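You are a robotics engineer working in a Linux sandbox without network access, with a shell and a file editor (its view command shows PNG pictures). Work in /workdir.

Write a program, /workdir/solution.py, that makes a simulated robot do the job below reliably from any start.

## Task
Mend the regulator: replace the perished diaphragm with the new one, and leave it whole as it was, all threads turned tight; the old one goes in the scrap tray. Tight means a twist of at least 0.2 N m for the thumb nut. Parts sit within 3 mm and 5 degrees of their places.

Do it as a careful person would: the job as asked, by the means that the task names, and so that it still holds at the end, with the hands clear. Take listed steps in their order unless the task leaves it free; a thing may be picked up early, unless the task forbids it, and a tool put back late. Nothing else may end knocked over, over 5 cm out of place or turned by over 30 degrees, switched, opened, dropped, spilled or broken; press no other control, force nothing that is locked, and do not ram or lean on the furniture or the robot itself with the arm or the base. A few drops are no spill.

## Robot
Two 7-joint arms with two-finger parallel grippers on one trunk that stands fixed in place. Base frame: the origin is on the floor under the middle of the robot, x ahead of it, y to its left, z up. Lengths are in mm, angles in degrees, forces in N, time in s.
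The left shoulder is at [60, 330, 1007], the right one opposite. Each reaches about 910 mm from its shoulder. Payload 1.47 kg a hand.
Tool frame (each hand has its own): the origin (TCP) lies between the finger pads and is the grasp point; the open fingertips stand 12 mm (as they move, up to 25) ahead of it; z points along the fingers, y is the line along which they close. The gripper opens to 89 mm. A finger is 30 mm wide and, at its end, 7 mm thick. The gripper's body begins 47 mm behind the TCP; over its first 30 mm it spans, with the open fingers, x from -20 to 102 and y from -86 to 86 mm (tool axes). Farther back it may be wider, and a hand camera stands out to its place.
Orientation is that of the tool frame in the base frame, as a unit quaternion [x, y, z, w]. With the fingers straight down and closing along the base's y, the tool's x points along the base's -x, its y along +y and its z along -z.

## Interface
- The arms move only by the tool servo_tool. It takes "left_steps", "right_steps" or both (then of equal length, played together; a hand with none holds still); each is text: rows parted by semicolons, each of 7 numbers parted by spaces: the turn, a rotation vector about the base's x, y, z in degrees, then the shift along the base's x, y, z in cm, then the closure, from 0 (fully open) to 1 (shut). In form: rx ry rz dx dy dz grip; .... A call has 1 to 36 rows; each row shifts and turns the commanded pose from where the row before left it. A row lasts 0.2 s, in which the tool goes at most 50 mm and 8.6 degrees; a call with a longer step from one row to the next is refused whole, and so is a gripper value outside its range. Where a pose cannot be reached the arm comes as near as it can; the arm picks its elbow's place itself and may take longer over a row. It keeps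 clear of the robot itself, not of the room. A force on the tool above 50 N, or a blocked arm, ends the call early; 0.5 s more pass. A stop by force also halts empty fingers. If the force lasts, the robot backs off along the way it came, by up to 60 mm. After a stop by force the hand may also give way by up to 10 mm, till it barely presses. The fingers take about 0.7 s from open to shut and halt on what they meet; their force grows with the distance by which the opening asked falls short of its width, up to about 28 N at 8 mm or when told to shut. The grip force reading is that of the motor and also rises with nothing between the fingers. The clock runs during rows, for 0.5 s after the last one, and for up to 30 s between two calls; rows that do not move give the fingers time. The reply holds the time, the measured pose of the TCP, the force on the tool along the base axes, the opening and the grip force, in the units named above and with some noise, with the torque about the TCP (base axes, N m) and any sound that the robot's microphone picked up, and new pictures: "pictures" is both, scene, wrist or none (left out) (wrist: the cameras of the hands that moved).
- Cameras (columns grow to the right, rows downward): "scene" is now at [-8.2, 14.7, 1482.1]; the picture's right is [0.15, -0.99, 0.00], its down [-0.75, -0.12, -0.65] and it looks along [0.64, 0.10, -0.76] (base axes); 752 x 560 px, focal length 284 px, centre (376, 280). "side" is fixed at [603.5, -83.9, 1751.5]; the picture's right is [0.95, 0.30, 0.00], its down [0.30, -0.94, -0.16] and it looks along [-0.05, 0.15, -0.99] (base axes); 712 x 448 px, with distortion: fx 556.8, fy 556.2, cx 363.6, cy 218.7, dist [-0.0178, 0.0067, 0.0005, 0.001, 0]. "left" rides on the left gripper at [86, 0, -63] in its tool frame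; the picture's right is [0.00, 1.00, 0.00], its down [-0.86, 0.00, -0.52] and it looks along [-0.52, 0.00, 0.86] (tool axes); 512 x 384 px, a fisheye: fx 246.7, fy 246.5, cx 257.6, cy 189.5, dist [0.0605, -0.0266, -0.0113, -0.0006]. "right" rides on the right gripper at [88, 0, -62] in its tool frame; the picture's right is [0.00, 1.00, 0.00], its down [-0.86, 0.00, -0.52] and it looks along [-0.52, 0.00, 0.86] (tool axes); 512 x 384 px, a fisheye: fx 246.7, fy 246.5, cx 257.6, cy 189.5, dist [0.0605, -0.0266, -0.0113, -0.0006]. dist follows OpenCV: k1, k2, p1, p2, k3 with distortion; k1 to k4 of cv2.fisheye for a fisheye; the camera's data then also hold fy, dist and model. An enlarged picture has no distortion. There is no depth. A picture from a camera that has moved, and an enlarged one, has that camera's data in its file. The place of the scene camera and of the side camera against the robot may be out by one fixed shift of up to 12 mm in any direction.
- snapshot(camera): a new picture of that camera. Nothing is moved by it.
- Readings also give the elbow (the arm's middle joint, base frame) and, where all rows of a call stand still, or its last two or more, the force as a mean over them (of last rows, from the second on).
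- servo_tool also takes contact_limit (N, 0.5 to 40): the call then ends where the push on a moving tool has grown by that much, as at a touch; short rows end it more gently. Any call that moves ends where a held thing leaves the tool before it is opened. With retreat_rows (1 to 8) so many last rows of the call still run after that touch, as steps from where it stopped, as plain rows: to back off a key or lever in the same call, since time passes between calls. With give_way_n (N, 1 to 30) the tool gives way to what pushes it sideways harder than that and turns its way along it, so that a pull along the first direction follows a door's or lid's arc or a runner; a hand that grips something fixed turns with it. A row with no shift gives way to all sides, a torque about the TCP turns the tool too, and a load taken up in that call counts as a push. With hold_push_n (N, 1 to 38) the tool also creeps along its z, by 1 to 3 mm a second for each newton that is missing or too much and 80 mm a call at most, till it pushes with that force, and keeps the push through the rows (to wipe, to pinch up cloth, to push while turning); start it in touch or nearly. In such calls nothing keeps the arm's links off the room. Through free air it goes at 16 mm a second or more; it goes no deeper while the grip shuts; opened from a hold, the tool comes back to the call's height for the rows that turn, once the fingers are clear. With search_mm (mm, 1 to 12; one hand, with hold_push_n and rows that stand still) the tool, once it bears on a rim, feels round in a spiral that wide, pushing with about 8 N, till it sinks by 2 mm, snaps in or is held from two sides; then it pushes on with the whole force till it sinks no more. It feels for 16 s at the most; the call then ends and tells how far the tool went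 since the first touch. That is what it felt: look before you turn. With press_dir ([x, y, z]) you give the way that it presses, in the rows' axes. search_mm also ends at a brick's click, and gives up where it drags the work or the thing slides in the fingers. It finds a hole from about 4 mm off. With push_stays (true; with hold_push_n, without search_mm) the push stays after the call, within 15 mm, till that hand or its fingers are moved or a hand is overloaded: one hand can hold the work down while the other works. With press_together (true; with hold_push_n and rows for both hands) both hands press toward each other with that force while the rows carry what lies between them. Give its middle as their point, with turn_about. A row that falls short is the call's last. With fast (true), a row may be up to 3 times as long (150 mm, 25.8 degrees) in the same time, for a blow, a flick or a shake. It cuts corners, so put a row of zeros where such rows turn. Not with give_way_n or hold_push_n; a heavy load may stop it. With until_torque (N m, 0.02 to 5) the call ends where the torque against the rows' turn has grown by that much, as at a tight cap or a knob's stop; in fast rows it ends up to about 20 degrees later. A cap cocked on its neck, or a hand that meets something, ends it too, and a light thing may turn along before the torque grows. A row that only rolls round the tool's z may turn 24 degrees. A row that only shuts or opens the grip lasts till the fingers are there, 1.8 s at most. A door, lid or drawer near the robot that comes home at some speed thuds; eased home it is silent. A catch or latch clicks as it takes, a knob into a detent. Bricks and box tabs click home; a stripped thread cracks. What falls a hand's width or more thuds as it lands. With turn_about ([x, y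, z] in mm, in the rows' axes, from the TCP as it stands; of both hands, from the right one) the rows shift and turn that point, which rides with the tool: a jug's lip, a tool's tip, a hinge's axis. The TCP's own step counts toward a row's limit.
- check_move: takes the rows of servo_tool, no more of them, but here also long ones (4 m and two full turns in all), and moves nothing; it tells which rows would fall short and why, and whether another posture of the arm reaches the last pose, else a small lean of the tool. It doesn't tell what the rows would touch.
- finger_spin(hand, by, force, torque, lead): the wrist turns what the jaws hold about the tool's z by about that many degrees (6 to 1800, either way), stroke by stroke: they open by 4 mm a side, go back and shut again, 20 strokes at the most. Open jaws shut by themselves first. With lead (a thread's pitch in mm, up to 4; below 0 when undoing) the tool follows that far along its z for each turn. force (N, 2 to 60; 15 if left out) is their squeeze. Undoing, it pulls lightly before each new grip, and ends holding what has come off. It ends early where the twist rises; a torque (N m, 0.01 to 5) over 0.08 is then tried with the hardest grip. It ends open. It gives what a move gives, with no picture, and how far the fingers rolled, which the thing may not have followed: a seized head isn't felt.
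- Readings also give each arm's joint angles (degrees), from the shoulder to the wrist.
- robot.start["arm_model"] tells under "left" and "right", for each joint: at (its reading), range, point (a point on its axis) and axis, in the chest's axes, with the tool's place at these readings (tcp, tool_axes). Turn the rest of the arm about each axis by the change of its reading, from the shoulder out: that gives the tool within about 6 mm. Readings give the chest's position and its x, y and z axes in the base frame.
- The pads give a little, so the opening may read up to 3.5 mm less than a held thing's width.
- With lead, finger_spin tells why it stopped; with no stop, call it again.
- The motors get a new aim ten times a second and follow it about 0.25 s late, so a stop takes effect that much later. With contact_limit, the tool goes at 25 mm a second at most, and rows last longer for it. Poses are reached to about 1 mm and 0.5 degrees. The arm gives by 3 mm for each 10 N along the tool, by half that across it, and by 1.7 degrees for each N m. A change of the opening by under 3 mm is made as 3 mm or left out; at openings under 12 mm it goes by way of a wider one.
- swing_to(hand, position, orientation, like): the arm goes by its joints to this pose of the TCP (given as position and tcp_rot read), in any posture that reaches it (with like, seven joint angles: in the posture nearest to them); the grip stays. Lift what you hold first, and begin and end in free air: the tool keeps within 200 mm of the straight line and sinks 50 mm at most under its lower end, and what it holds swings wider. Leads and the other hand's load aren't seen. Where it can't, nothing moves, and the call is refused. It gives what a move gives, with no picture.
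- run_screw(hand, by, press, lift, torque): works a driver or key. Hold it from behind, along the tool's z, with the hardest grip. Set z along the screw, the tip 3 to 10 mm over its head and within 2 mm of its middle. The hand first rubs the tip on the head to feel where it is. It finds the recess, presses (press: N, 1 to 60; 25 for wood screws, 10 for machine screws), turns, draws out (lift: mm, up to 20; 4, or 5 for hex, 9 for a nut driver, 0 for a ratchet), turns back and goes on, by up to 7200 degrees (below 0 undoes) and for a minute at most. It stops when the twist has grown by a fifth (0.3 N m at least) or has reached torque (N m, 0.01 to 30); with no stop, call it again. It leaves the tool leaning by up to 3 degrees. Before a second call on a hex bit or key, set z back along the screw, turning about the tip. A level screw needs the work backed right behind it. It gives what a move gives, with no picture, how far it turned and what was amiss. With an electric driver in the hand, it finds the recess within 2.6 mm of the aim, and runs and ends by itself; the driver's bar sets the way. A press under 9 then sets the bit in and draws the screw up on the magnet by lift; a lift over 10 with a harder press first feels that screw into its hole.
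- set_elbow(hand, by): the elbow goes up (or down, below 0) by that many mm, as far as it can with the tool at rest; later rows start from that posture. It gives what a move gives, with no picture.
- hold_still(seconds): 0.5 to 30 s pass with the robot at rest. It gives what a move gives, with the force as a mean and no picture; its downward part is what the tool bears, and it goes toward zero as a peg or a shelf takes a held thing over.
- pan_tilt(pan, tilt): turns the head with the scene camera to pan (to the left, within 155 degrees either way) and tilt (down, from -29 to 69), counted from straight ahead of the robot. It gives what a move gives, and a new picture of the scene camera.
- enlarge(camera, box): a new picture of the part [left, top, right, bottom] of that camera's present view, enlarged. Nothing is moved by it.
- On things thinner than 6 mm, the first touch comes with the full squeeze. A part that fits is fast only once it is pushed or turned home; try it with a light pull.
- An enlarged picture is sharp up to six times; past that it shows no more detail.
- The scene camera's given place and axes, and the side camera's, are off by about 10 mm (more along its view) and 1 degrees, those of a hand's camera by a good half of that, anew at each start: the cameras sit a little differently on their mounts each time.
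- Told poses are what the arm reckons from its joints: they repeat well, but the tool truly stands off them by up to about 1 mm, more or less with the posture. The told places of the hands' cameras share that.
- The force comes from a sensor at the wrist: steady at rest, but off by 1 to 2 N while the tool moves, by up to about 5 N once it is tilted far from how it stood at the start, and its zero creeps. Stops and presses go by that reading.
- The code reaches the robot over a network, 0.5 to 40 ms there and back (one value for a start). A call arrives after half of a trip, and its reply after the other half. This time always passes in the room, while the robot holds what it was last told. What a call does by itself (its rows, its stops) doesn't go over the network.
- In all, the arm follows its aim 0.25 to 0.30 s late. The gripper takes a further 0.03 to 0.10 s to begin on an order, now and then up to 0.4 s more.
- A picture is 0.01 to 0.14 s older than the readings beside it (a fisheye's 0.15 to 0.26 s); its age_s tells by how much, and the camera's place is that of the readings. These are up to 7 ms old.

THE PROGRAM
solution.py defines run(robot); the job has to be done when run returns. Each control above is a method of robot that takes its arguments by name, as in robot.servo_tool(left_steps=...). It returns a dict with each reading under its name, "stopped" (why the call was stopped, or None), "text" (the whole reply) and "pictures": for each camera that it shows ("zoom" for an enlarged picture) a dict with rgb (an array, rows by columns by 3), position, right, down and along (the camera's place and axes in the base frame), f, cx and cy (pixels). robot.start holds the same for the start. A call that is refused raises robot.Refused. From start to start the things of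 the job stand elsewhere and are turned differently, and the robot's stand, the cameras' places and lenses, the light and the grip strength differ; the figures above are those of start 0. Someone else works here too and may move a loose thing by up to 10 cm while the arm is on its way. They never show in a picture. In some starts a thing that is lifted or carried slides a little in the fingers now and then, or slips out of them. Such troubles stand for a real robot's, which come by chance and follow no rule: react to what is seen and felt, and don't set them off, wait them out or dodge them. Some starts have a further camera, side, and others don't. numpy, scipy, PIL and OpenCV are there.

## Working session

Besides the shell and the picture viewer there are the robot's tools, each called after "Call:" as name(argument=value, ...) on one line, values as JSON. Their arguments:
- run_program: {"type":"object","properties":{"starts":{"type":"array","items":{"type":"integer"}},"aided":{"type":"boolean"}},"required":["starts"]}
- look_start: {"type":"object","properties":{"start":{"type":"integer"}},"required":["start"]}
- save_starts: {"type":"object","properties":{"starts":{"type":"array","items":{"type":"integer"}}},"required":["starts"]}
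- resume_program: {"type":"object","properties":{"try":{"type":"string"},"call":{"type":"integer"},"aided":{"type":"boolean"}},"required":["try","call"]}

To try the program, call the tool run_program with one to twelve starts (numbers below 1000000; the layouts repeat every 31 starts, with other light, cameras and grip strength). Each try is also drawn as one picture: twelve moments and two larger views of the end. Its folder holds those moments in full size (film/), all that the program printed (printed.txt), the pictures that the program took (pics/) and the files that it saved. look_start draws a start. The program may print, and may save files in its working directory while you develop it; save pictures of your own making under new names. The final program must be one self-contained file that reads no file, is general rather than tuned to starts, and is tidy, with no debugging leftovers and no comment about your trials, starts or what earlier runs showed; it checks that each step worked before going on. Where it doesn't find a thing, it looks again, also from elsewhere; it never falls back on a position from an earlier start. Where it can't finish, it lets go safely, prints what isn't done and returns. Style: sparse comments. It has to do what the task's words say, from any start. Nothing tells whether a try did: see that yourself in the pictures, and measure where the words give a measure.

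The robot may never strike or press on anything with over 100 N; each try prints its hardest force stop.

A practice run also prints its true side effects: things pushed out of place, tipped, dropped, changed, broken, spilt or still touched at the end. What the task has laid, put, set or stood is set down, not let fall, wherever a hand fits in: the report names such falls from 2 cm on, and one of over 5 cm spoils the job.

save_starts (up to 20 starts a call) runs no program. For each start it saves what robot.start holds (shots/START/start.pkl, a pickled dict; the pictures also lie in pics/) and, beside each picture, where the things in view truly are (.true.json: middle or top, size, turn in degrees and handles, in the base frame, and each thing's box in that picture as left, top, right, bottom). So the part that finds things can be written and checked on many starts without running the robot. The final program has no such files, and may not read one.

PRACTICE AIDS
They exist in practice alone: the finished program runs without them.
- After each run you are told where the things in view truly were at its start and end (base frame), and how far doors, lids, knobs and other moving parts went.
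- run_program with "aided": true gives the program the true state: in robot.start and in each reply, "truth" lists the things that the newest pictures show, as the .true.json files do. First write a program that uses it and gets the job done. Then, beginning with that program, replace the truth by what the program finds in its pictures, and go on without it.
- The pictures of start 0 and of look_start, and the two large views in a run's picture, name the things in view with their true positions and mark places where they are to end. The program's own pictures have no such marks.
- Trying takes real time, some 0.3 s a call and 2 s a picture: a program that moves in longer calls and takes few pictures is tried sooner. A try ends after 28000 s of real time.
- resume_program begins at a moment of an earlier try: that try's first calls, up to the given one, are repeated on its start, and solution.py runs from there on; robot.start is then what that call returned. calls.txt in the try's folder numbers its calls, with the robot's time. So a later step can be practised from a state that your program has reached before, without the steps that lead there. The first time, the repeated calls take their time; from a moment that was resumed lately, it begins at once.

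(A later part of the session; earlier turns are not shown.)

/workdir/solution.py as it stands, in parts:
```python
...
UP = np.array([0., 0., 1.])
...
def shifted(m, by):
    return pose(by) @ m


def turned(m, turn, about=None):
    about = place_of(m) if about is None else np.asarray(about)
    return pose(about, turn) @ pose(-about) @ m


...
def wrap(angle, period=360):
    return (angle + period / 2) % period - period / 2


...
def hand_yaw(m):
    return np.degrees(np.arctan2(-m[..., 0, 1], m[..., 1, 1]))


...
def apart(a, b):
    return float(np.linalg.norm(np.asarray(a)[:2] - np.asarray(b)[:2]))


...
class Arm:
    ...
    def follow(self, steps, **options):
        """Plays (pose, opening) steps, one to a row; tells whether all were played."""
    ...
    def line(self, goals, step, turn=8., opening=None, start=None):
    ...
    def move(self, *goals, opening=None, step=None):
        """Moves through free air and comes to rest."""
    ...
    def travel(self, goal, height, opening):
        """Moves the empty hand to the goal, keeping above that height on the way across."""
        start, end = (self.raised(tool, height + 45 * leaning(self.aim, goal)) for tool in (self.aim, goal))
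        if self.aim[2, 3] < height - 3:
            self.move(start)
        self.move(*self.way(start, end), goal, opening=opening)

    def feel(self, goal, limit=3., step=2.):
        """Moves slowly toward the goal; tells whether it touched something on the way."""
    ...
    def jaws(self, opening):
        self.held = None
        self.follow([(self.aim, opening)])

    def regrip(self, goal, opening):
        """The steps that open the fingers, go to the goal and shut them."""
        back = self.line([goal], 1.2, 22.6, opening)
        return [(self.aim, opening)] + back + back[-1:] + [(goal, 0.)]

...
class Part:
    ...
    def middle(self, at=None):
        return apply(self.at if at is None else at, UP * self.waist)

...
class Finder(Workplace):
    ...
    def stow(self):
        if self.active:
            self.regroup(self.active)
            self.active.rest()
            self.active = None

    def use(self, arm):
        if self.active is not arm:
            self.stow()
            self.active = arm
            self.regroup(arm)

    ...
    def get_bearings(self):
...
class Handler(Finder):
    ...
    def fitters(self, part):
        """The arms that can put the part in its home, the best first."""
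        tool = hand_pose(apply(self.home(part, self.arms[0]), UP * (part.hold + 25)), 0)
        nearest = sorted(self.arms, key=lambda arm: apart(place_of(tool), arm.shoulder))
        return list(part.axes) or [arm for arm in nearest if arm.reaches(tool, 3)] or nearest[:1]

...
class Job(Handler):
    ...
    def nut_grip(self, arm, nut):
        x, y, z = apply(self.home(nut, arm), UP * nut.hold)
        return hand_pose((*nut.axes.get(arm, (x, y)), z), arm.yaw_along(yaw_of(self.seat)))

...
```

Call:
run_program(starts=[26,27,28,29,30,47,50,53,56,60], aided=false)

```text
start 26: the program ran to its end; ended at 823 s after 328 calls; force stops 0; side effects: none; picture: runs/046_start26/film.png
truly, at the start (base frame, mm): new diaphragm middle [652.0, -181.0, 751.0], turned -125.0 degrees; regulator cover middle [655.0, -20.0, 814.0], turned -90.0 degrees; thumb nut middle [655.0, 24.0, 816.0], turned -90.0 degrees; thumb nut middle [655.0, -64.0, 816.0], turned -90.0 degrees; scrap top [655.0, 250.0, 744.0], turned -90.0 degrees; scrap tray middle [655.0, 250.0, 754.0], turned -90.0 degrees
truly, at the end (base frame, mm): new diaphragm middle [656.0, -20.0, 806.0], turned -125.0 degrees; regulator cover middle [656.0, -20.0, 814.0], turned -90.0 degrees; thumb nut middle [655.0, 24.0, 816.0], turned -78.0 degrees; thumb nut middle [655.0, -64.0, 816.0], turned -76.0 degrees; perished diaphragm middle [655.0, 250.0, 755.0], turned -90.0 degrees; scrap top [655.0, 250.0, 744.0], turned -90.0 degrees
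Done; the nuts hold 0.36 and 0.36 N m.

start 27: the program ran to its end; ended at 828 s after 329 calls; force stops 0; side effects: none; picture: runs/046_start27/film.png
truly, at the start (base frame, mm): new diaphragm middle [533.0, -214.0, 751.0], turned 118.0 degrees; regulator cover middle [655.0, -120.0, 814.0], turned -90.0 degrees; thumb nut middle [655.0, -76.0, 816.0], turned -90.0 degrees; thumb nut middle [655.0, -164.0, 816.0], turned -90.0 degrees; scrap top [655.0, 150.0, 744.0], turned -90.0 degrees; scrap tray middle [655.0, 150.0, 754.0], turned -90.0 degrees; regulator leaflet middle [849.0, 161.0, 873.0], turned -90.0 degrees
truly, at the end (base frame, mm): new diaphragm middle [656.0, -120.0, 806.0], turned 117.0 degrees; regulator cover middle [655.0, -121.0, 814.0], turned -90.0 degrees; thumb nut middle [655.0, -76.0, 816.0], turned -77.0 degrees; thumb nut middle [655.0, -164.0, 816.0], turned -80.0 degrees; perished diaphragm middle [655.0, 150.0, 755.0], turned -90.0 degrees; scrap top [655.0, 150.0, 744.0], turned -90.0 degrees
Done; the nuts hold 0.36 and 0.36 N m.

start 28: the program ran to its end; ended at 813 s after 327 calls; force stops 0; side effects: none; picture: runs/046_start28/film.png
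truly, at the start (base frame, mm): new diaphragm middle [636.0, -271.0, 751.0], turned -145.0 degrees; regulator cover middle [655.0, -20.0, 814.0], turned -90.0 degrees; thumb nut middle [655.0, 24.0, 816.0], turned -90.0 degrees; thumb nut middle [655.0, -64.0, 816.0], turned -90.0 degrees; scrap top [655.0, 250.0, 744.0], turned -90.0 degrees; scrap tray middle [655.0, 250.0, 754.0], turned -90.0 degrees
truly, at the end (base frame, mm): new diaphragm middle [654.0, -21.0, 806.0], turned -145.0 degrees; regulator cover middle [655.0, -20.0, 814.0], turned -90.0 degrees; thumb nut middle [655.0, 24.0, 816.0], turned -150.0 degrees; thumb nut middle [655.0, -64.0, 816.0], turned -77.0 degrees; perished diaphragm middle [656.0, 249.0, 755.0], turned -89.0 degrees; scrap top [655.0, 250.0, 744.0], turned -90.0 degrees
Done; the nuts hold 0.36 and 0.36 N m.

start 29: the program ran to its end; ended at 861 s after 340 calls; force stops 0; side effects: none; picture: runs/046_start29/film.png
truly, at the start (base frame, mm): new diaphragm middle [675.0, -445.0, 751.0], turned 86.0 degrees; regulator cover middle [655.0, -120.0, 814.0], turned -90.0 degrees; thumb nut middle [655.0, -76.0, 816.0], turned -90.0 degrees; thumb nut middle [655.0, -164.0, 816.0], turned -90.0 degrees; scrap top [655.0, 150.0, 744.0], turned -90.0 degrees; milk bar leaflet middle [896.0, -335.0, 873.0], turned 90.0 degrees
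truly, at the end (base frame, mm): new diaphragm middle [656.0, -120.0, 806.0], turned 86.0 degrees; regulator cover middle [656.0, -120.0, 814.0], turned -90.0 degrees; thumb nut middle [655.0, -76.0, 816.0], turned -78.0 degrees; thumb nut middle [655.0, -164.0, 816.0], turned -78.0 degrees; perished diaphragm middle [655.0, 150.0, 755.0], turned -90.0 degrees; scrap top [655.0, 150.0, 744.0], turned -90.0 degrees
While fitting the cover: the cover is no longer where it was.
Done; the nuts hold 0.36 and 0.36 N m.

start 30: the program ran to its end; ended at 845 s after 331 calls; force stops 0; side effects: none; picture: runs/046_start30/film.png
truly, at the start (base frame, mm): new diaphragm middle [609.0, -195.0, 751.0], turned -52.0 degrees; regulator cover middle [655.0, -20.0, 814.0], turned -90.0 degrees; thumb nut middle [655.0, 24.0, 816.0], turned -90.0 degrees; thumb nut middle [655.0, -64.0, 816.0], turned -90.0 degrees; scrap top [655.0, 250.0, 744.0], turned -90.0 degrees; scrap tray middle [655.0, 250.0, 754.0], turned -90.0 degrees
truly, at the end (base frame, mm): new diaphragm middle [655.0, -20.0, 806.0], turned -52.0 degrees; regulator cover middle [655.0, -21.0, 814.0], turned -90.0 degrees; thumb nut middle [655.0, 24.0, 816.0], turned -77.0 degrees; thumb nut middle [655.0, -64.0, 816.0], turned -77.0 degrees; perished diaphragm middle [654.0, 250.0, 755.0], turned -91.0 degrees; scrap top [655.0, 250.0, 744.0], turned -90.0 degrees
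Done; the nuts hold 0.36 and 0.36 N m.

start 47: the program ran to its end; ended at 854 s after 335 calls; force stops 0; side effects: none; picture: runs/046_start47/film.png
truly, at the start (base frame, mm): new diaphragm middle [699.0, -266.0, 751.0], turned -24.0 degrees; regulator cover middle [655.0, -70.0, 814.0], turned -90.0 degrees; thumb nut middle [655.0, -26.0, 816.0], turned -90.0 degrees; thumb nut middle [655.0, -114.0, 816.0], turned -90.0 degrees; scrap top [655.0, 200.0, 744.0], turned -90.0 degrees; scrap tray middle [655.0, 200.0, 754.0], turned -90.0 degrees
truly, at the end (base frame, mm): new diaphragm middle [656.0, -70.0, 806.0], turned -24.0 degrees; regulator cover middle [655.0, -71.0, 814.0], turned -90.0 degrees; thumb nut middle [655.0, -26.0, 816.0], turned -77.0 degrees; thumb nut middle [655.0, -114.0, 816.0], turned -78.0 degrees; perished diaphragm middle [654.0, 200.0, 755.0], turned -84.0 degrees; scrap top [655.0, 200.0, 744.0], turned -90.0 degrees
While fitting the cover: the cover is no longer where it was.
Done; the nuts hold 0.36 and 0.36 N m.

start 50: the program ran to its end; ended at 844 s after 344 calls; force stops 0; side effects: none; picture: runs/046_start50/film.png
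truly, at the start (base frame, mm): new diaphragm middle [572.0, -260.0, 751.0], turned -176.0 degrees; regulator cover middle [655.0, -20.0, 814.0], turned -90.0 degrees; thumb nut middle [655.0, 24.0, 816.0], turned -90.0 degrees; thumb nut middle [655.0, -64.0, 816.0], turned -90.0 degrees; scrap top [655.0, 250.0, 744.0], turned -90.0 degrees; scrap tray middle [655.0, 250.0, 754.0], turned -90.0 degrees
truly, at the end (base frame, mm): new diaphragm middle [654.0, -21.0, 806.0], turned 177.0 degrees; regulator cover middle [654.0, -20.0, 814.0], turned -90.0 degrees; thumb nut middle [655.0, 24.0, 816.0], turned -92.0 degrees; thumb nut middle [655.0, -64.0, 816.0], turned -76.0 degrees; perished diaphragm middle [655.0, 250.0, 755.0], turned -90.0 degrees; scrap top [655.0, 250.0, 744.0], turned -90.0 degrees
While fitting the new diaphragm: the new diaphragm is no longer where it was.
Done; the nuts hold 0.33 and 0.36 N m.

start 53: the program ran to its end; ended at 836 s after 331 calls; force stops 0; side effects: none; picture: runs/046_start53/film.png
truly, at the start (base frame, mm): new diaphragm middle [633.0, -172.0, 751.0], turned 46.0 degrees; regulator cover middle [655.0, -20.0, 814.0], turned -90.0 degrees; thumb nut middle [655.0, 24.0, 816.0], turned -90.0 degrees; thumb nut middle [655.0, -64.0, 816.0], turned -90.0 degrees; scrap top [655.0, 250.0, 744.0], turned -90.0 degrees; scrap tray middle [655.0, 250.0, 754.0], turned -90.0 degrees
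truly, at the end (base frame, mm): new diaphragm middle [655.0, -20.0, 806.0], turned 46.0 degrees; regulator cover middle [654.0, -21.0, 814.0], turned -90.0 degrees; thumb nut middle [655.0, 24.0, 816.0], turned -77.0 degrees; thumb nut middle [655.0, -64.0, 816.0], turned -79.0 degrees; perished diaphragm middle [655.0, 250.0, 755.0], turned -89.0 degrees; scrap top [655.0, 250.0, 744.0], turned -90.0 degrees
Done; the nuts hold 0.36 and 0.36 N m.

start 56: the program ran to its end; ended at 877 s after 349 calls; force stops 0; side effects: none; picture: runs/046_start56/film.png
truly, at the start (base frame, mm): new diaphragm middle [631.0, -307.0, 751.0], turned 9.0 degrees; regulator cover middle [655.0, 30.0, 814.0], turned -90.0 degrees; thumb nut middle [655.0, 74.0, 816.0], turned -90.0 degrees; thumb nut middle [655.0, -14.0, 816.0], turned -90.0 degrees; scrap top [655.0, 300.0, 744.0], turned -90.0 degrees
truly, at the end (base frame, mm): new diaphragm middle [655.0, 30.0, 806.0], turned 10.0 degrees; regulator cover middle [656.0, 30.0, 814.0], turned -90.0 degrees; thumb nut middle [655.0, 74.0, 816.0], turned -79.0 degrees; thumb nut middle [655.0, -14.0, 816.0], turned -77.0 degrees; perished diaphragm middle [655.0, 300.0, 755.0], turned -89.0 degrees; scrap top [655.0, 300.0, 744.0], turned -90.0 degrees
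While taking off the first nut: the thumb nut slipped out of the fingers.
Done; the nuts hold 0.36 and 0.36 N m.

start 60: the program ran to its end; ended at 846 s after 331 calls; force stops 0; side effects: none; picture: runs/046_start60/film.png
truly, at the start (base frame, mm): new diaphragm middle [675.0, -445.0, 751.0], turned 86.0 degrees; regulator cover middle [655.0, -120.0, 814.0], turned -90.0 degrees; thumb nut middle [655.0, -76.0, 816.0], turned -90.0 degrees; thumb nut middle [655.0, -164.0, 816.0], turned -90.0 degrees; scrap top [655.0, 150.0, 744.0], turned -90.0 degrees
truly, at the end (base frame, mm): new diaphragm middle [654.0, -120.0, 806.0], turned 86.0 degrees; regulator cover middle [655.0, -120.0, 814.0], turned -90.0 degrees; thumb nut middle [655.0, -76.0, 816.0], turned -77.0 degrees; thumb nut middle [655.0, -164.0, 816.0], turned -78.0 degrees; perished diaphragm middle [654.0, 150.0, 755.0], turned -87.0 degrees; scrap top [655.0, 150.0, 744.0], turned -90.0 degrees
Done; the nuts hold 0.36 and 0.36 N m.
```

View /workdir/runs/046_start56/film.png

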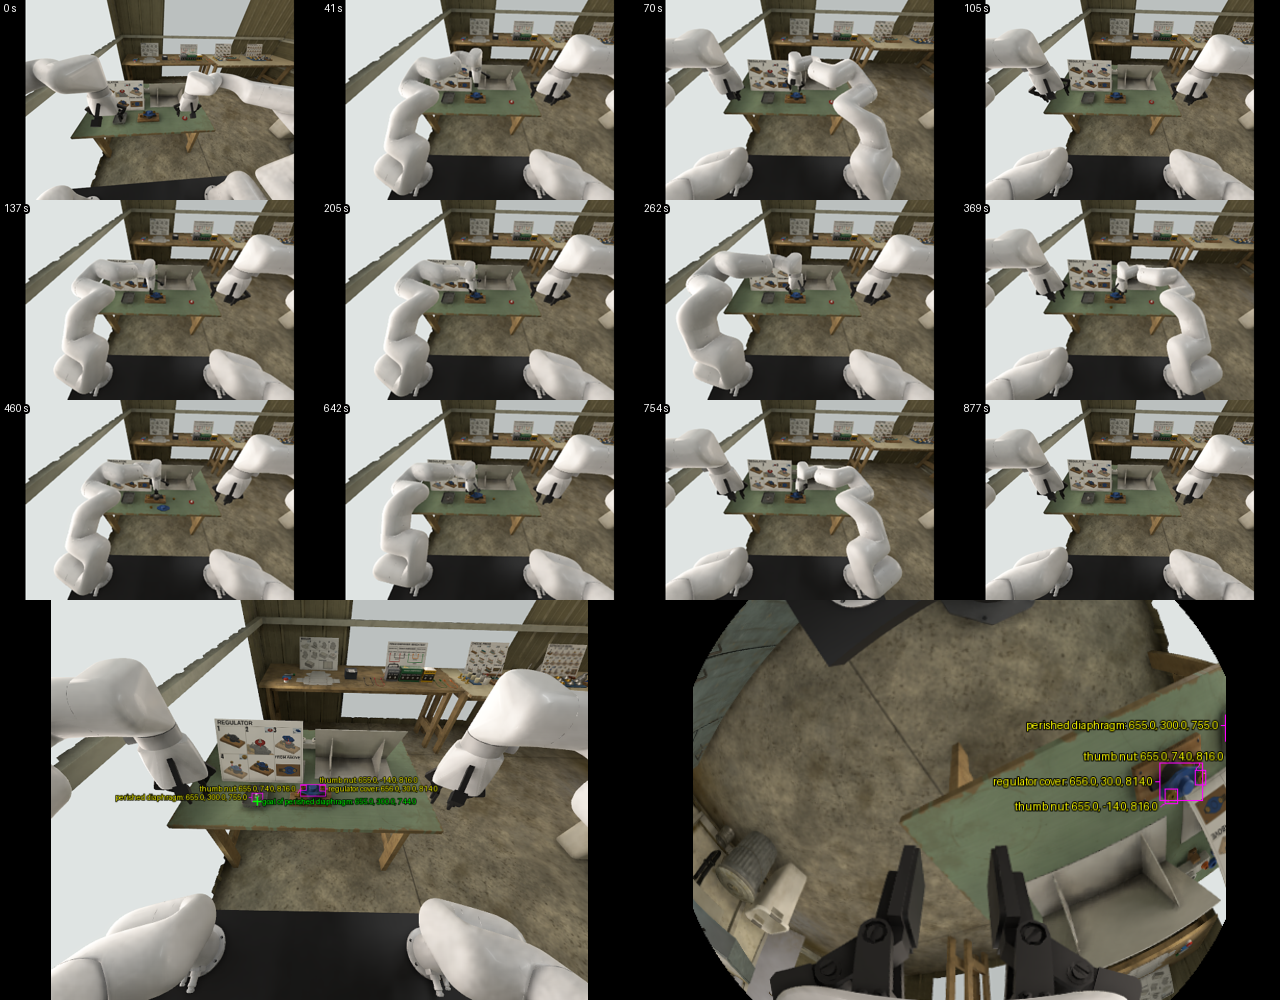

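View /workdir/runs/046_start29/film.png

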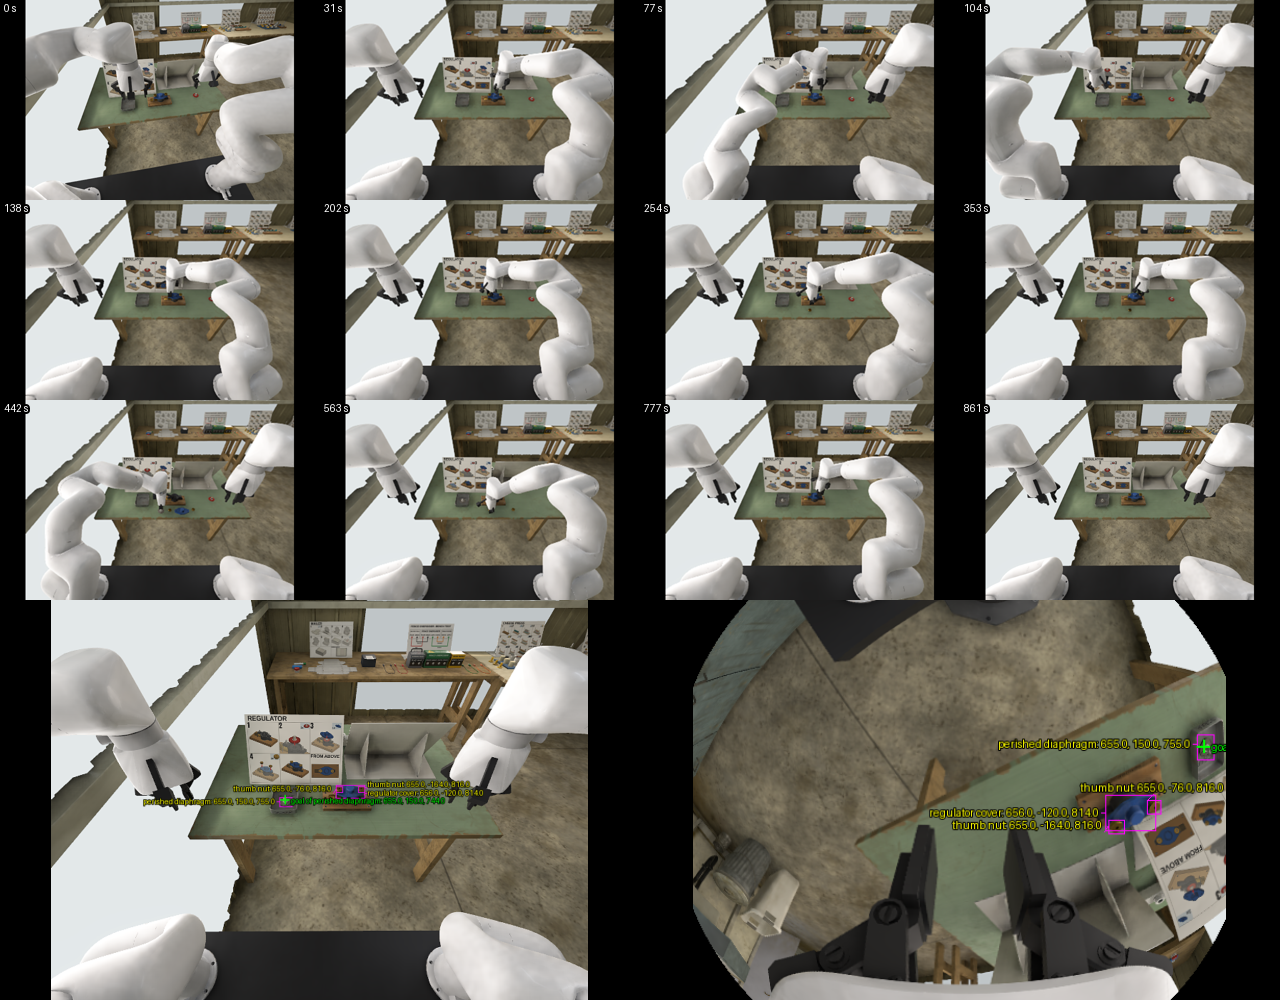

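```bash
cd /workdir && md5sum solution.py final_v2.py && for s in 26 27 28 29 30 47 50 53 56 60; do echo "== $s"; cat runs/046_start$s/printed.txt; done; ls runs/046_start56
```

```text
6be49a6cbdcd5818d0c96aee1b19ba66  solution.py
6be49a6cbdcd5818d0c96aee1b19ba66  final_v2.py
== 26
Done; the nuts hold 0.36 and 0.36 N m.
== 27
Done; the nuts hold 0.36 and 0.36 N m.
== 28
Done; the nuts hold 0.36 and 0.36 N m.
== 29
While fitting the cover: the cover is no longer where it was.
Done; the nuts hold 0.36 and 0.36 N m.
== 30
Done; the nuts hold 0.36 and 0.36 N m.
== 47
While fitting the cover: the cover is no longer where it was.
Done; the nuts hold 0.36 and 0.36 N m.
== 50
While fitting the new diaphragm: the new diaphragm is no longer where it was.
Done; the nuts hold 0.33 and 0.36 N m.
== 53
Done; the nuts hold 0.36 and 0.36 N m.
== 56
While taking off the first nut: the thumb nut slipped out of the fingers.
Done; the nuts hold 0.36 and 0.36 N m.
== 60
Done; the nuts hold 0.36 and 0.36 N m.
calls.txt
film
film.png
pics
printed.txt
solution.py
```

```bash
cd /workdir && cat dev/sm.py | head -40; echo; for s in 28 50 26; do echo "== $s"; grep -n "until_torque" runs/046_start$s/calls.txt | grep -v "0.15" | cut -c1-260; done; echo; tail -n 30 runs/046_start28/calls.txt | cut -c1-220
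```

```text
import glob, re, sys
for r in sorted(sum([glob.glob('runs/%s*' % a) for a in sys.argv[1:]], [])):
    L = open(r + '/log.txt').read().split('\n')
    g = [l.split()[-1] for l in L if 'gripped' in l][:1]
    print(r[5:], 'grip', g, ' '.join(l.split()[3] + ('S' if 'stopped' in l else 'x') for l in L if ' tight 0' in l), '| searched', sum('searched' in l for l in L), '| elbow', [l.split()[-1] for l in L if 'max left' in l])

== 28
== 50
== 26

298 763.8 s servo_tool
299 768.0 s servo_tool
300 771.1 s servo_tool
301 773.0 s servo_tool
302 775.4 s servo_tool
303 776.3 s servo_tool
304 778.2 s servo_tool
305 778.2 s enlarge
306 779.6 s servo_tool
307 781.1 s servo_tool
308 782.9 s servo_tool
309 785.1 s servo_tool
310 786.8 s servo_tool
311 787.7 s servo_tool
312 789.6 s servo_tool
313 789.7 s enlarge
314 791.2 s servo_tool
315 792.7 s swing_to
316 794.8 s swing_to
317 797.1 s swing_to
318 799.4 s servo_tool
319 801.2 s servo_tool
320 803.3 s servo_tool
321 805.1 s servo_tool
322 806.1 s servo_tool
323 808.0 s servo_tool
324 808.0 s enlarge
325 809.5 s servo_tool
326 811.1 s swing_to
327 813.3 s swing_to
```

```bash
cd /workdir && ls runs | tail -40; ls dev; grep -l "turned" -r runs/045_start127 2>/dev/null | head
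```

```text
041_start1
041_start101
041_start102
041_start103
042_start104
042_start105
042_start106
042_start107
042_start108
042_start109
042_start110
042_start111
042_start112
042_start113
042_start114
042_start115
043_start112
044_start112
045_start116
045_start117
045_start118
045_start124
045_start125
045_start126
045_start127
045_start128
045_start129
045_start130
045_start131
045_start132
046_start26
046_start27
046_start28
046_start29
046_start30
046_start47
046_start50
046_start53
046_start56
046_start60
base.py
c1.py
c2.py
c3.py
c4.py
c5.py
c6.py
c7.py
c8.py
cam.py
cases.py
devlog.py
e1.py
e10.py
e11.py
e12.py
e2.py
e3.py
e4.py
e5.py
e6.py
e7.py
e8.py
e9.py
fix0.npy
fk.py
fs.py
g1.py
h1.py
ih.py
lay.py
lg
m14.pkl
mont.py
mount0.npy
o1.py
o10.py
o11.py
o12.py
o13.py
o2.py
o3.py
o4.py
o5.py
o6.py
o7.py
o8.py
o9.py
off.py
p1.py
p2.py
p3.py
p4.py
p5.py
r1.py
r2.py
r3.py
s1.py
sm.py
st.py
t1.py
tools_sheet.py
w1.py
w2.py
w3.py
runs/045_start127/solution.py
```

```bash
cd /workdir && ls -t dev | head -12; grep -l "until_torque" dev/*.py; cat build.sh; for f in $(grep -l "until_torque" dev/*.py | xargs ls -t | head -2); do echo "=== $f"; cat $f; done
```

```text
sm.py
r3.py
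r2.py
w3.py
st.py
p5.py
p2.py
w2.py
w1.py
p4.py
r1.py
cases.py
dev/e7.py
dev/e9.py
dev/r3.py
#!/bin/bash
# build.sh dev [extra] | final
cd /workdir
if [ "$1" = final ]; then cat src/*.py | grep -v '#D$' > solution.py
else (cat src/[a-d]_*.py dev/devlog.py src/[e-h]_*.py; [ -n "$2" ] && cat "$2") > solution.py; fi
python3 -m py_compile solution.py && wc -l solution.py
=== dev/r3.py
def run(robot):
    job = DEV.restore(robot, pickle.load(open('/workdir/runs/042_start112/state_322.pkl', 'rb')))
    nut = job.nuts[1]
    arm = job.fitters(nut)[0]
    job.use(arm)
    tool = job.nut_grip(arm, nut)
    arm.travel(shifted(tool, UP * 22), job.clear, nut.width + 12)
    arm.feel(tool, 4, 5)
    def yaw():
        arm.look(nut.middle(), 60)
        ts = DEV.truth['things'] if isinstance(DEV.truth, dict) else DEV.truth
        ts = [t for t in ts if 'nut' in t['name']]
        return min(ts, key=lambda t: apart(t['centre'], nut.middle()))['yaw']
    def tq(): return DEV.r[arm.side + '_wrist_torque'][2]
    def push(limit, sign, by, rate=1.5):
        a = wrap(yaw() - hand_yaw(tool), 36)
        arm.follow(arm.regrip(turned(tool, UP * a), nut.width + 7)); arm.follow([(arm.aim, 0.)] * 2)
        t0, y0 = tq(), yaw()
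        arm.follow(arm.line([turned(tool, UP * (a + sign * by))], 5, rate), until_torque=limit)
        print('%+d limit %.2f t0 %.2f' % (sign, limit, t0), 'STOP' if arm.stopped else 'none', 'tq %.2f' % tq(), 'hand %.1f' % (hand_yaw(arm.at) - hand_yaw(tool) - a), 'nut', y0, '->', yaw(), arm.width)
    for limit in (0.1, 0.14, 0.18, 0.2, 0.22, 0.24, 0.26, 0.28, 0.3, 0.33, 0.4):
        push(limit, 1, 10)
    push(0.5, 1, 15)
    for limit in (0.04, 0.06, 0.08, 0.1, 0.12, 0.14, 0.16, 0.18, 0.2, 0.22, 0.24, 0.26, 0.28, 0.3, 0.33, 0.36):
        push(limit, -1, 24)
    push(0.5, 1, 25, 3); push(0.5, 1, 25, 3)
    for t in (0.2, 0.25, 0.3, 0.4):
        arm.jaws(nut.width + 7); arm.move(tool)
        r = job.robot.finger_spin(hand=arm.side, by=90, force=30, torque=t, lead=1); arm.read(r); arm.aim = arm.at; arm.opening = arm.width
        print('spin', t, yaw(), r['text'].split('\n')[-3:])
    arm.jaws(nut.width + 7); arm.move(tool, shifted(tool, UP * 25), step=10)
    job.stow()
=== dev/e9.py
def run(robot):
    a = Arm(robot, 'right', G(36))
    N = np.array(min((t['centre'] for t in truth(robot.start, 'thumb nut')), key=lambda c: c[1]))
    def nut():
        r = robot.enlarge(camera='right', box=[226, 190, 286, 250]); t = [t for t in truth(r, 'thumb nut') if abs(t['centre'][1] - N[1]) < 10]; return t[0]['yaw'] if t else None
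    a.off = np.zeros(3)
    a.move([N[0] - 50, N[1] - 40, 950], upright(-90))
    place(a, [N[0], N[1], 870], upright(-60), n=3)
    a.move(a.cp + [0, 0, -35], step=5, contact_limit=5)
    a.jaws(0); a.say('shut')
    for lim in (0.2, 0.25, 0.3, 0.35, 0.4, 0.5, 0.5):
        r = a.rows([[0, 0, -3, 0, 0, 0, 1]] * 15, until_torque=lim)
        print('lim', lim, 'yaw %.1f' % a.yaw(), a.t, a.w, a.last['right_finger_force'], 'nut', nut(), extra(a.last)[:120])
        a.jaws(33); a.move(None, upright(-60)); a.rows(still(1))
    a.jaws(33); a.move(None, upright(-80))
    a.spin(by=30, torque=0.4, lead=1); print(nut())
    a.jaws(36); a.move(a.cp + [0, 0, 40])
```

```bash
cd /workdir && cat > dev/r4.py <<'E'


def run(robot):
    job = Job(robot)
    job.get_bearings()
    for nut in job.nuts:
        arm = job.fitters(nut)[0]
        job.use(arm)
        tool = job.nut_grip(arm, nut)
        arm.travel(shifted(tool, UP * 22), job.clear, nut.width + 12)
        arm.feel(tool, 4, 5)
        def read():
            r = robot.snapshot(camera=arm.side)
            ts = r['truth']['things'] if isinstance(r['truth'], dict) else r['truth']
            t = min((t for t in ts if 'nut' in t['name']), key=lambda t: apart(t['centre'], nut.middle()))
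            return t['yaw'], t['centre'], r[arm.side + '_wrist_torque'][2]
        print('nut', read())
        for limit in (0.15, 0.2, 0.22, 0.25, 0.28):
            a = wrap(read()[0] - hand_yaw(tool), 36)
            arm.follow(arm.regrip(turned(tool, UP * a), nut.width + 7)); arm.follow([(arm.aim, 0.)] * 2)
            y0, _, t0 = read()
            arm.follow(arm.line([turned(tool, UP * (a - 24))], 5, 1.5), until_torque=limit)
            y1, _, t1 = read()
            print('limit', limit, 'STOP' if arm.stopped else 'none', 'torque', t0, '->', t1, 'nut', y0, '->', y1)
        arm.jaws(nut.width + 7); arm.move(tool, shifted(tool, UP * 25), step=10)
    job.stow()
E
cat final_v2.py dev/r4.py > solution.py && python3 -m py_compile solution.py
```

```text
(no output)
```

Call:
resume_program(try="046_start28", call=327, aided=true)

```text
start 28: the program crashed; ended at 813 s after 0 calls; force stops 0; side effects: none; picture: runs/047_start28/film.png
truly, at the start (base frame, mm): new diaphragm middle [636.0, -271.0, 751.0], turned -145.0 degrees; regulator cover middle [655.0, -20.0, 814.0], turned -90.0 degrees; thumb nut middle [655.0, 24.0, 816.0], turned -90.0 degrees; thumb nut middle [655.0, -64.0, 816.0], turned -90.0 degrees; scrap top [655.0, 250.0, 744.0], turned -90.0 degrees; scrap tray middle [655.0, 250.0, 754.0], turned -90.0 degrees
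truly, at the end (base frame, mm): new diaphragm middle [654.0, -21.0, 806.0], turned -145.0 degrees; regulator cover middle [655.0, -20.0, 814.0], turned -90.0 degrees; thumb nut middle [655.0, 24.0, 816.0], turned -150.0 degrees; thumb nut middle [655.0, -64.0, 816.0], turned -77.0 degrees; perished diaphragm middle [656.0, 249.0, 755.0], turned -89.0 degrees; scrap top [655.0, 250.0, 744.0], turned -90.0 degrees
Traceback (most recent call last):
  File "solution.py", line 1500, in run
    job = Job(robot)
  File "solution.py", line 946, in __init__
    self.arms = [Arm(robot, 'left'), Arm(robot, 'right')]
                 ~~~^^^^^^^^^^^^^^^
  File "solution.py", line 555, in __init__
    self.lens = robot.start['pictures'][side]
                ~~~~~~~~~~~~~~~~~~~~~~~^^^^^^
KeyError: 'left'
```

```bash
cd /workdir && cp final_v2.py solution.py && md5sum solution.py && cat $(ls -dt runs/*/ | head -1)printed.txt
```

```text
6be49a6cbdcd5818d0c96aee1b19ba66  solution.py
Traceback (most recent call last):
  File "solution.py", line 1500, in run
    job = Job(robot)
  File "solution.py", line 946, in __init__
    self.arms = [Arm(robot, 'left'), Arm(robot, 'right')]
                 ~~~^^^^^^^^^^^^^^^
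  File "solution.py", line 555, in __init__
    self.lens = robot.start['pictures'][side]
                ~~~~~~~~~~~~~~~~~~~~~~~^^^^^^
KeyError: 'left'
```

```bash
cd /workdir && python3 - <<'E'
s=open('dev/r4.py').read()
s=s.replace("    job = Job(robot)\n","    pics = {k: robot.snapshot(camera=k)['pictures'][k] for k in ('left', 'right')}\n    robot.start['pictures'] = pics\n    job = Job(robot)\n")
open('dev/r4.py','w').write(s)
E
cat final_v2.py dev/r4.py > solution.py && python3 -m py_compile solution.py
```

```text
(no output)
```

Call:
resume_program(try="046_start28", call=327, aided=true)

```text
start 28: the program crashed; ended at 890 s after 41 calls; force stops 0; side effects: none; picture: runs/048_start28/film.png
truly, at the start (base frame, mm): new diaphragm middle [636.0, -271.0, 751.0], turned -145.0 degrees; regulator cover middle [655.0, -20.0, 814.0], turned -90.0 degrees; thumb nut middle [655.0, 24.0, 816.0], turned -90.0 degrees; thumb nut middle [655.0, -64.0, 816.0], turned -90.0 degrees; scrap top [655.0, 250.0, 744.0], turned -90.0 degrees; scrap tray middle [655.0, 250.0, 754.0], turned -90.0 degrees
truly, at the end (base frame, mm): regulator cover middle [655.0, -20.0, 814.0], turned -90.0 degrees; thumb nut middle [655.0, 24.0, 816.0], turned -150.0 degrees; thumb nut middle [655.0, -64.0, 816.0], turned -77.0 degrees; perished diaphragm middle [656.0, 249.0, 755.0], turned -89.0 degrees; scrap top [655.0, 250.0, 744.0], turned -90.0 degrees; scrap tray middle [655.0, 250.0, 754.0], turned -90.0 degrees; regulator leaflet middle [854.0, 207.0, 873.0], turned -91.0 degrees; milk bar leaflet middle [896.0, -235.0, 873.0], turned 90.0 degrees
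Traceback (most recent call last):
  File "solution.py", line 1515, in run
    print('nut', read())
                 ~~~~^^
  File "solution.py", line 1514, in read
    return t['yaw'], t['centre'], r[arm.side + '_wrist_torque'][2]
                                  ~^^^^^^^^^^^^^^^^^^^^^^^^^^^^
KeyError: 'left_wrist_torque'
```

```bash
cd /workdir && cp final_v2.py solution.py && md5sum solution.py && cat $(ls -dt runs/*/ | head -1)printed.txt
```

```text
6be49a6cbdcd5818d0c96aee1b19ba66  solution.py
Traceback (most recent call last):
  File "solution.py", line 1515, in run
    print('nut', read())
                 ~~~~^^
  File "solution.py", line 1514, in read
    return t['yaw'], t['centre'], r[arm.side + '_wrist_torque'][2]
                                  ~^^^^^^^^^^^^^^^^^^^^^^^^^^^^
KeyError: 'left_wrist_torque'
```

```bash
cd /workdir && python3 - <<'E'
s=open('dev/r4.py').read()
s=s.replace("r[arm.side + '_wrist_torque'][2]","robot.hold_still(seconds=0.5).get(arm.side + '_wrist_torque', [0, 0, None])[2]")
open('dev/r4.py','w').write(s)
E
cat final_v2.py dev/r4.py > solution.py && python3 -m py_compile solution.py
```

```text
(no output)
```

Call:
resume_program(try="046_start28", call=327, aided=true)

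```text
start 28: the program ran to its end; ended at 981 s after 145 calls; force stops 0; side effects: none; picture: runs/049_start28/film.png
truly, at the start (base frame, mm): new diaphragm middle [636.0, -271.0, 751.0], turned -145.0 degrees; regulator cover middle [655.0, -20.0, 814.0], turned -90.0 degrees; thumb nut middle [655.0, 24.0, 816.0], turned -90.0 degrees; thumb nut middle [655.0, -64.0, 816.0], turned -90.0 degrees; scrap top [655.0, 250.0, 744.0], turned -90.0 degrees; scrap tray middle [655.0, 250.0, 754.0], turned -90.0 degrees
truly, at the end (base frame, mm): regulator cover middle [655.0, -20.0, 814.0], turned -90.0 degrees; thumb nut middle [655.0, 24.0, 816.0], turned -149.0 degrees; thumb nut middle [655.0, -64.0, 816.0], turned -77.0 degrees; perished diaphragm middle [656.0, 249.0, 755.0], turned -89.0 degrees; scrap top [655.0, 250.0, 744.0], turned -90.0 degrees
nut (-150.0, [655.0, 24.0, 816.0], 0.01)
limit 0.15 STOP torque 0.03 -> -0.08 nut -150.0 -> -150.0
limit 0.2 STOP torque -0.01 -> -0.04 nut -150.0 -> -150.0
limit 0.22 STOP torque -0.05 -> -0.05 nut -150.0 -> -150.0
limit 0.25 STOP torque 0.01 -> -0.11 nut -149.0 -> -150.0
limit 0.28 STOP torque 0.01 -> -0.04 nut -149.0 -> -149.0
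nut (-77.0, [655.0, -64.0, 816.0], 0.0)
limit 0.15 STOP torque 0.01 -> -0.1 nut -77.0 -> -77.0
limit 0.2 STOP torque -0.04 -> -0.03 nut -77.0 -> -77.0
limit 0.22 STOP torque 0.01 -> -0.11 nut -77.0 -> -77.0
limit 0.25 STOP torque 0.03 -> -0.03 nut -77.0 -> -77.0
limit 0.28 STOP torque -0.01 -> -0.04 nut -77.0 -> -77.0
```

```bash
cd /workdir && cp final_v2.py solution.py && md5sum solution.py
```

```text
6be49a6cbdcd5818d0c96aee1b19ba66  solution.py
```

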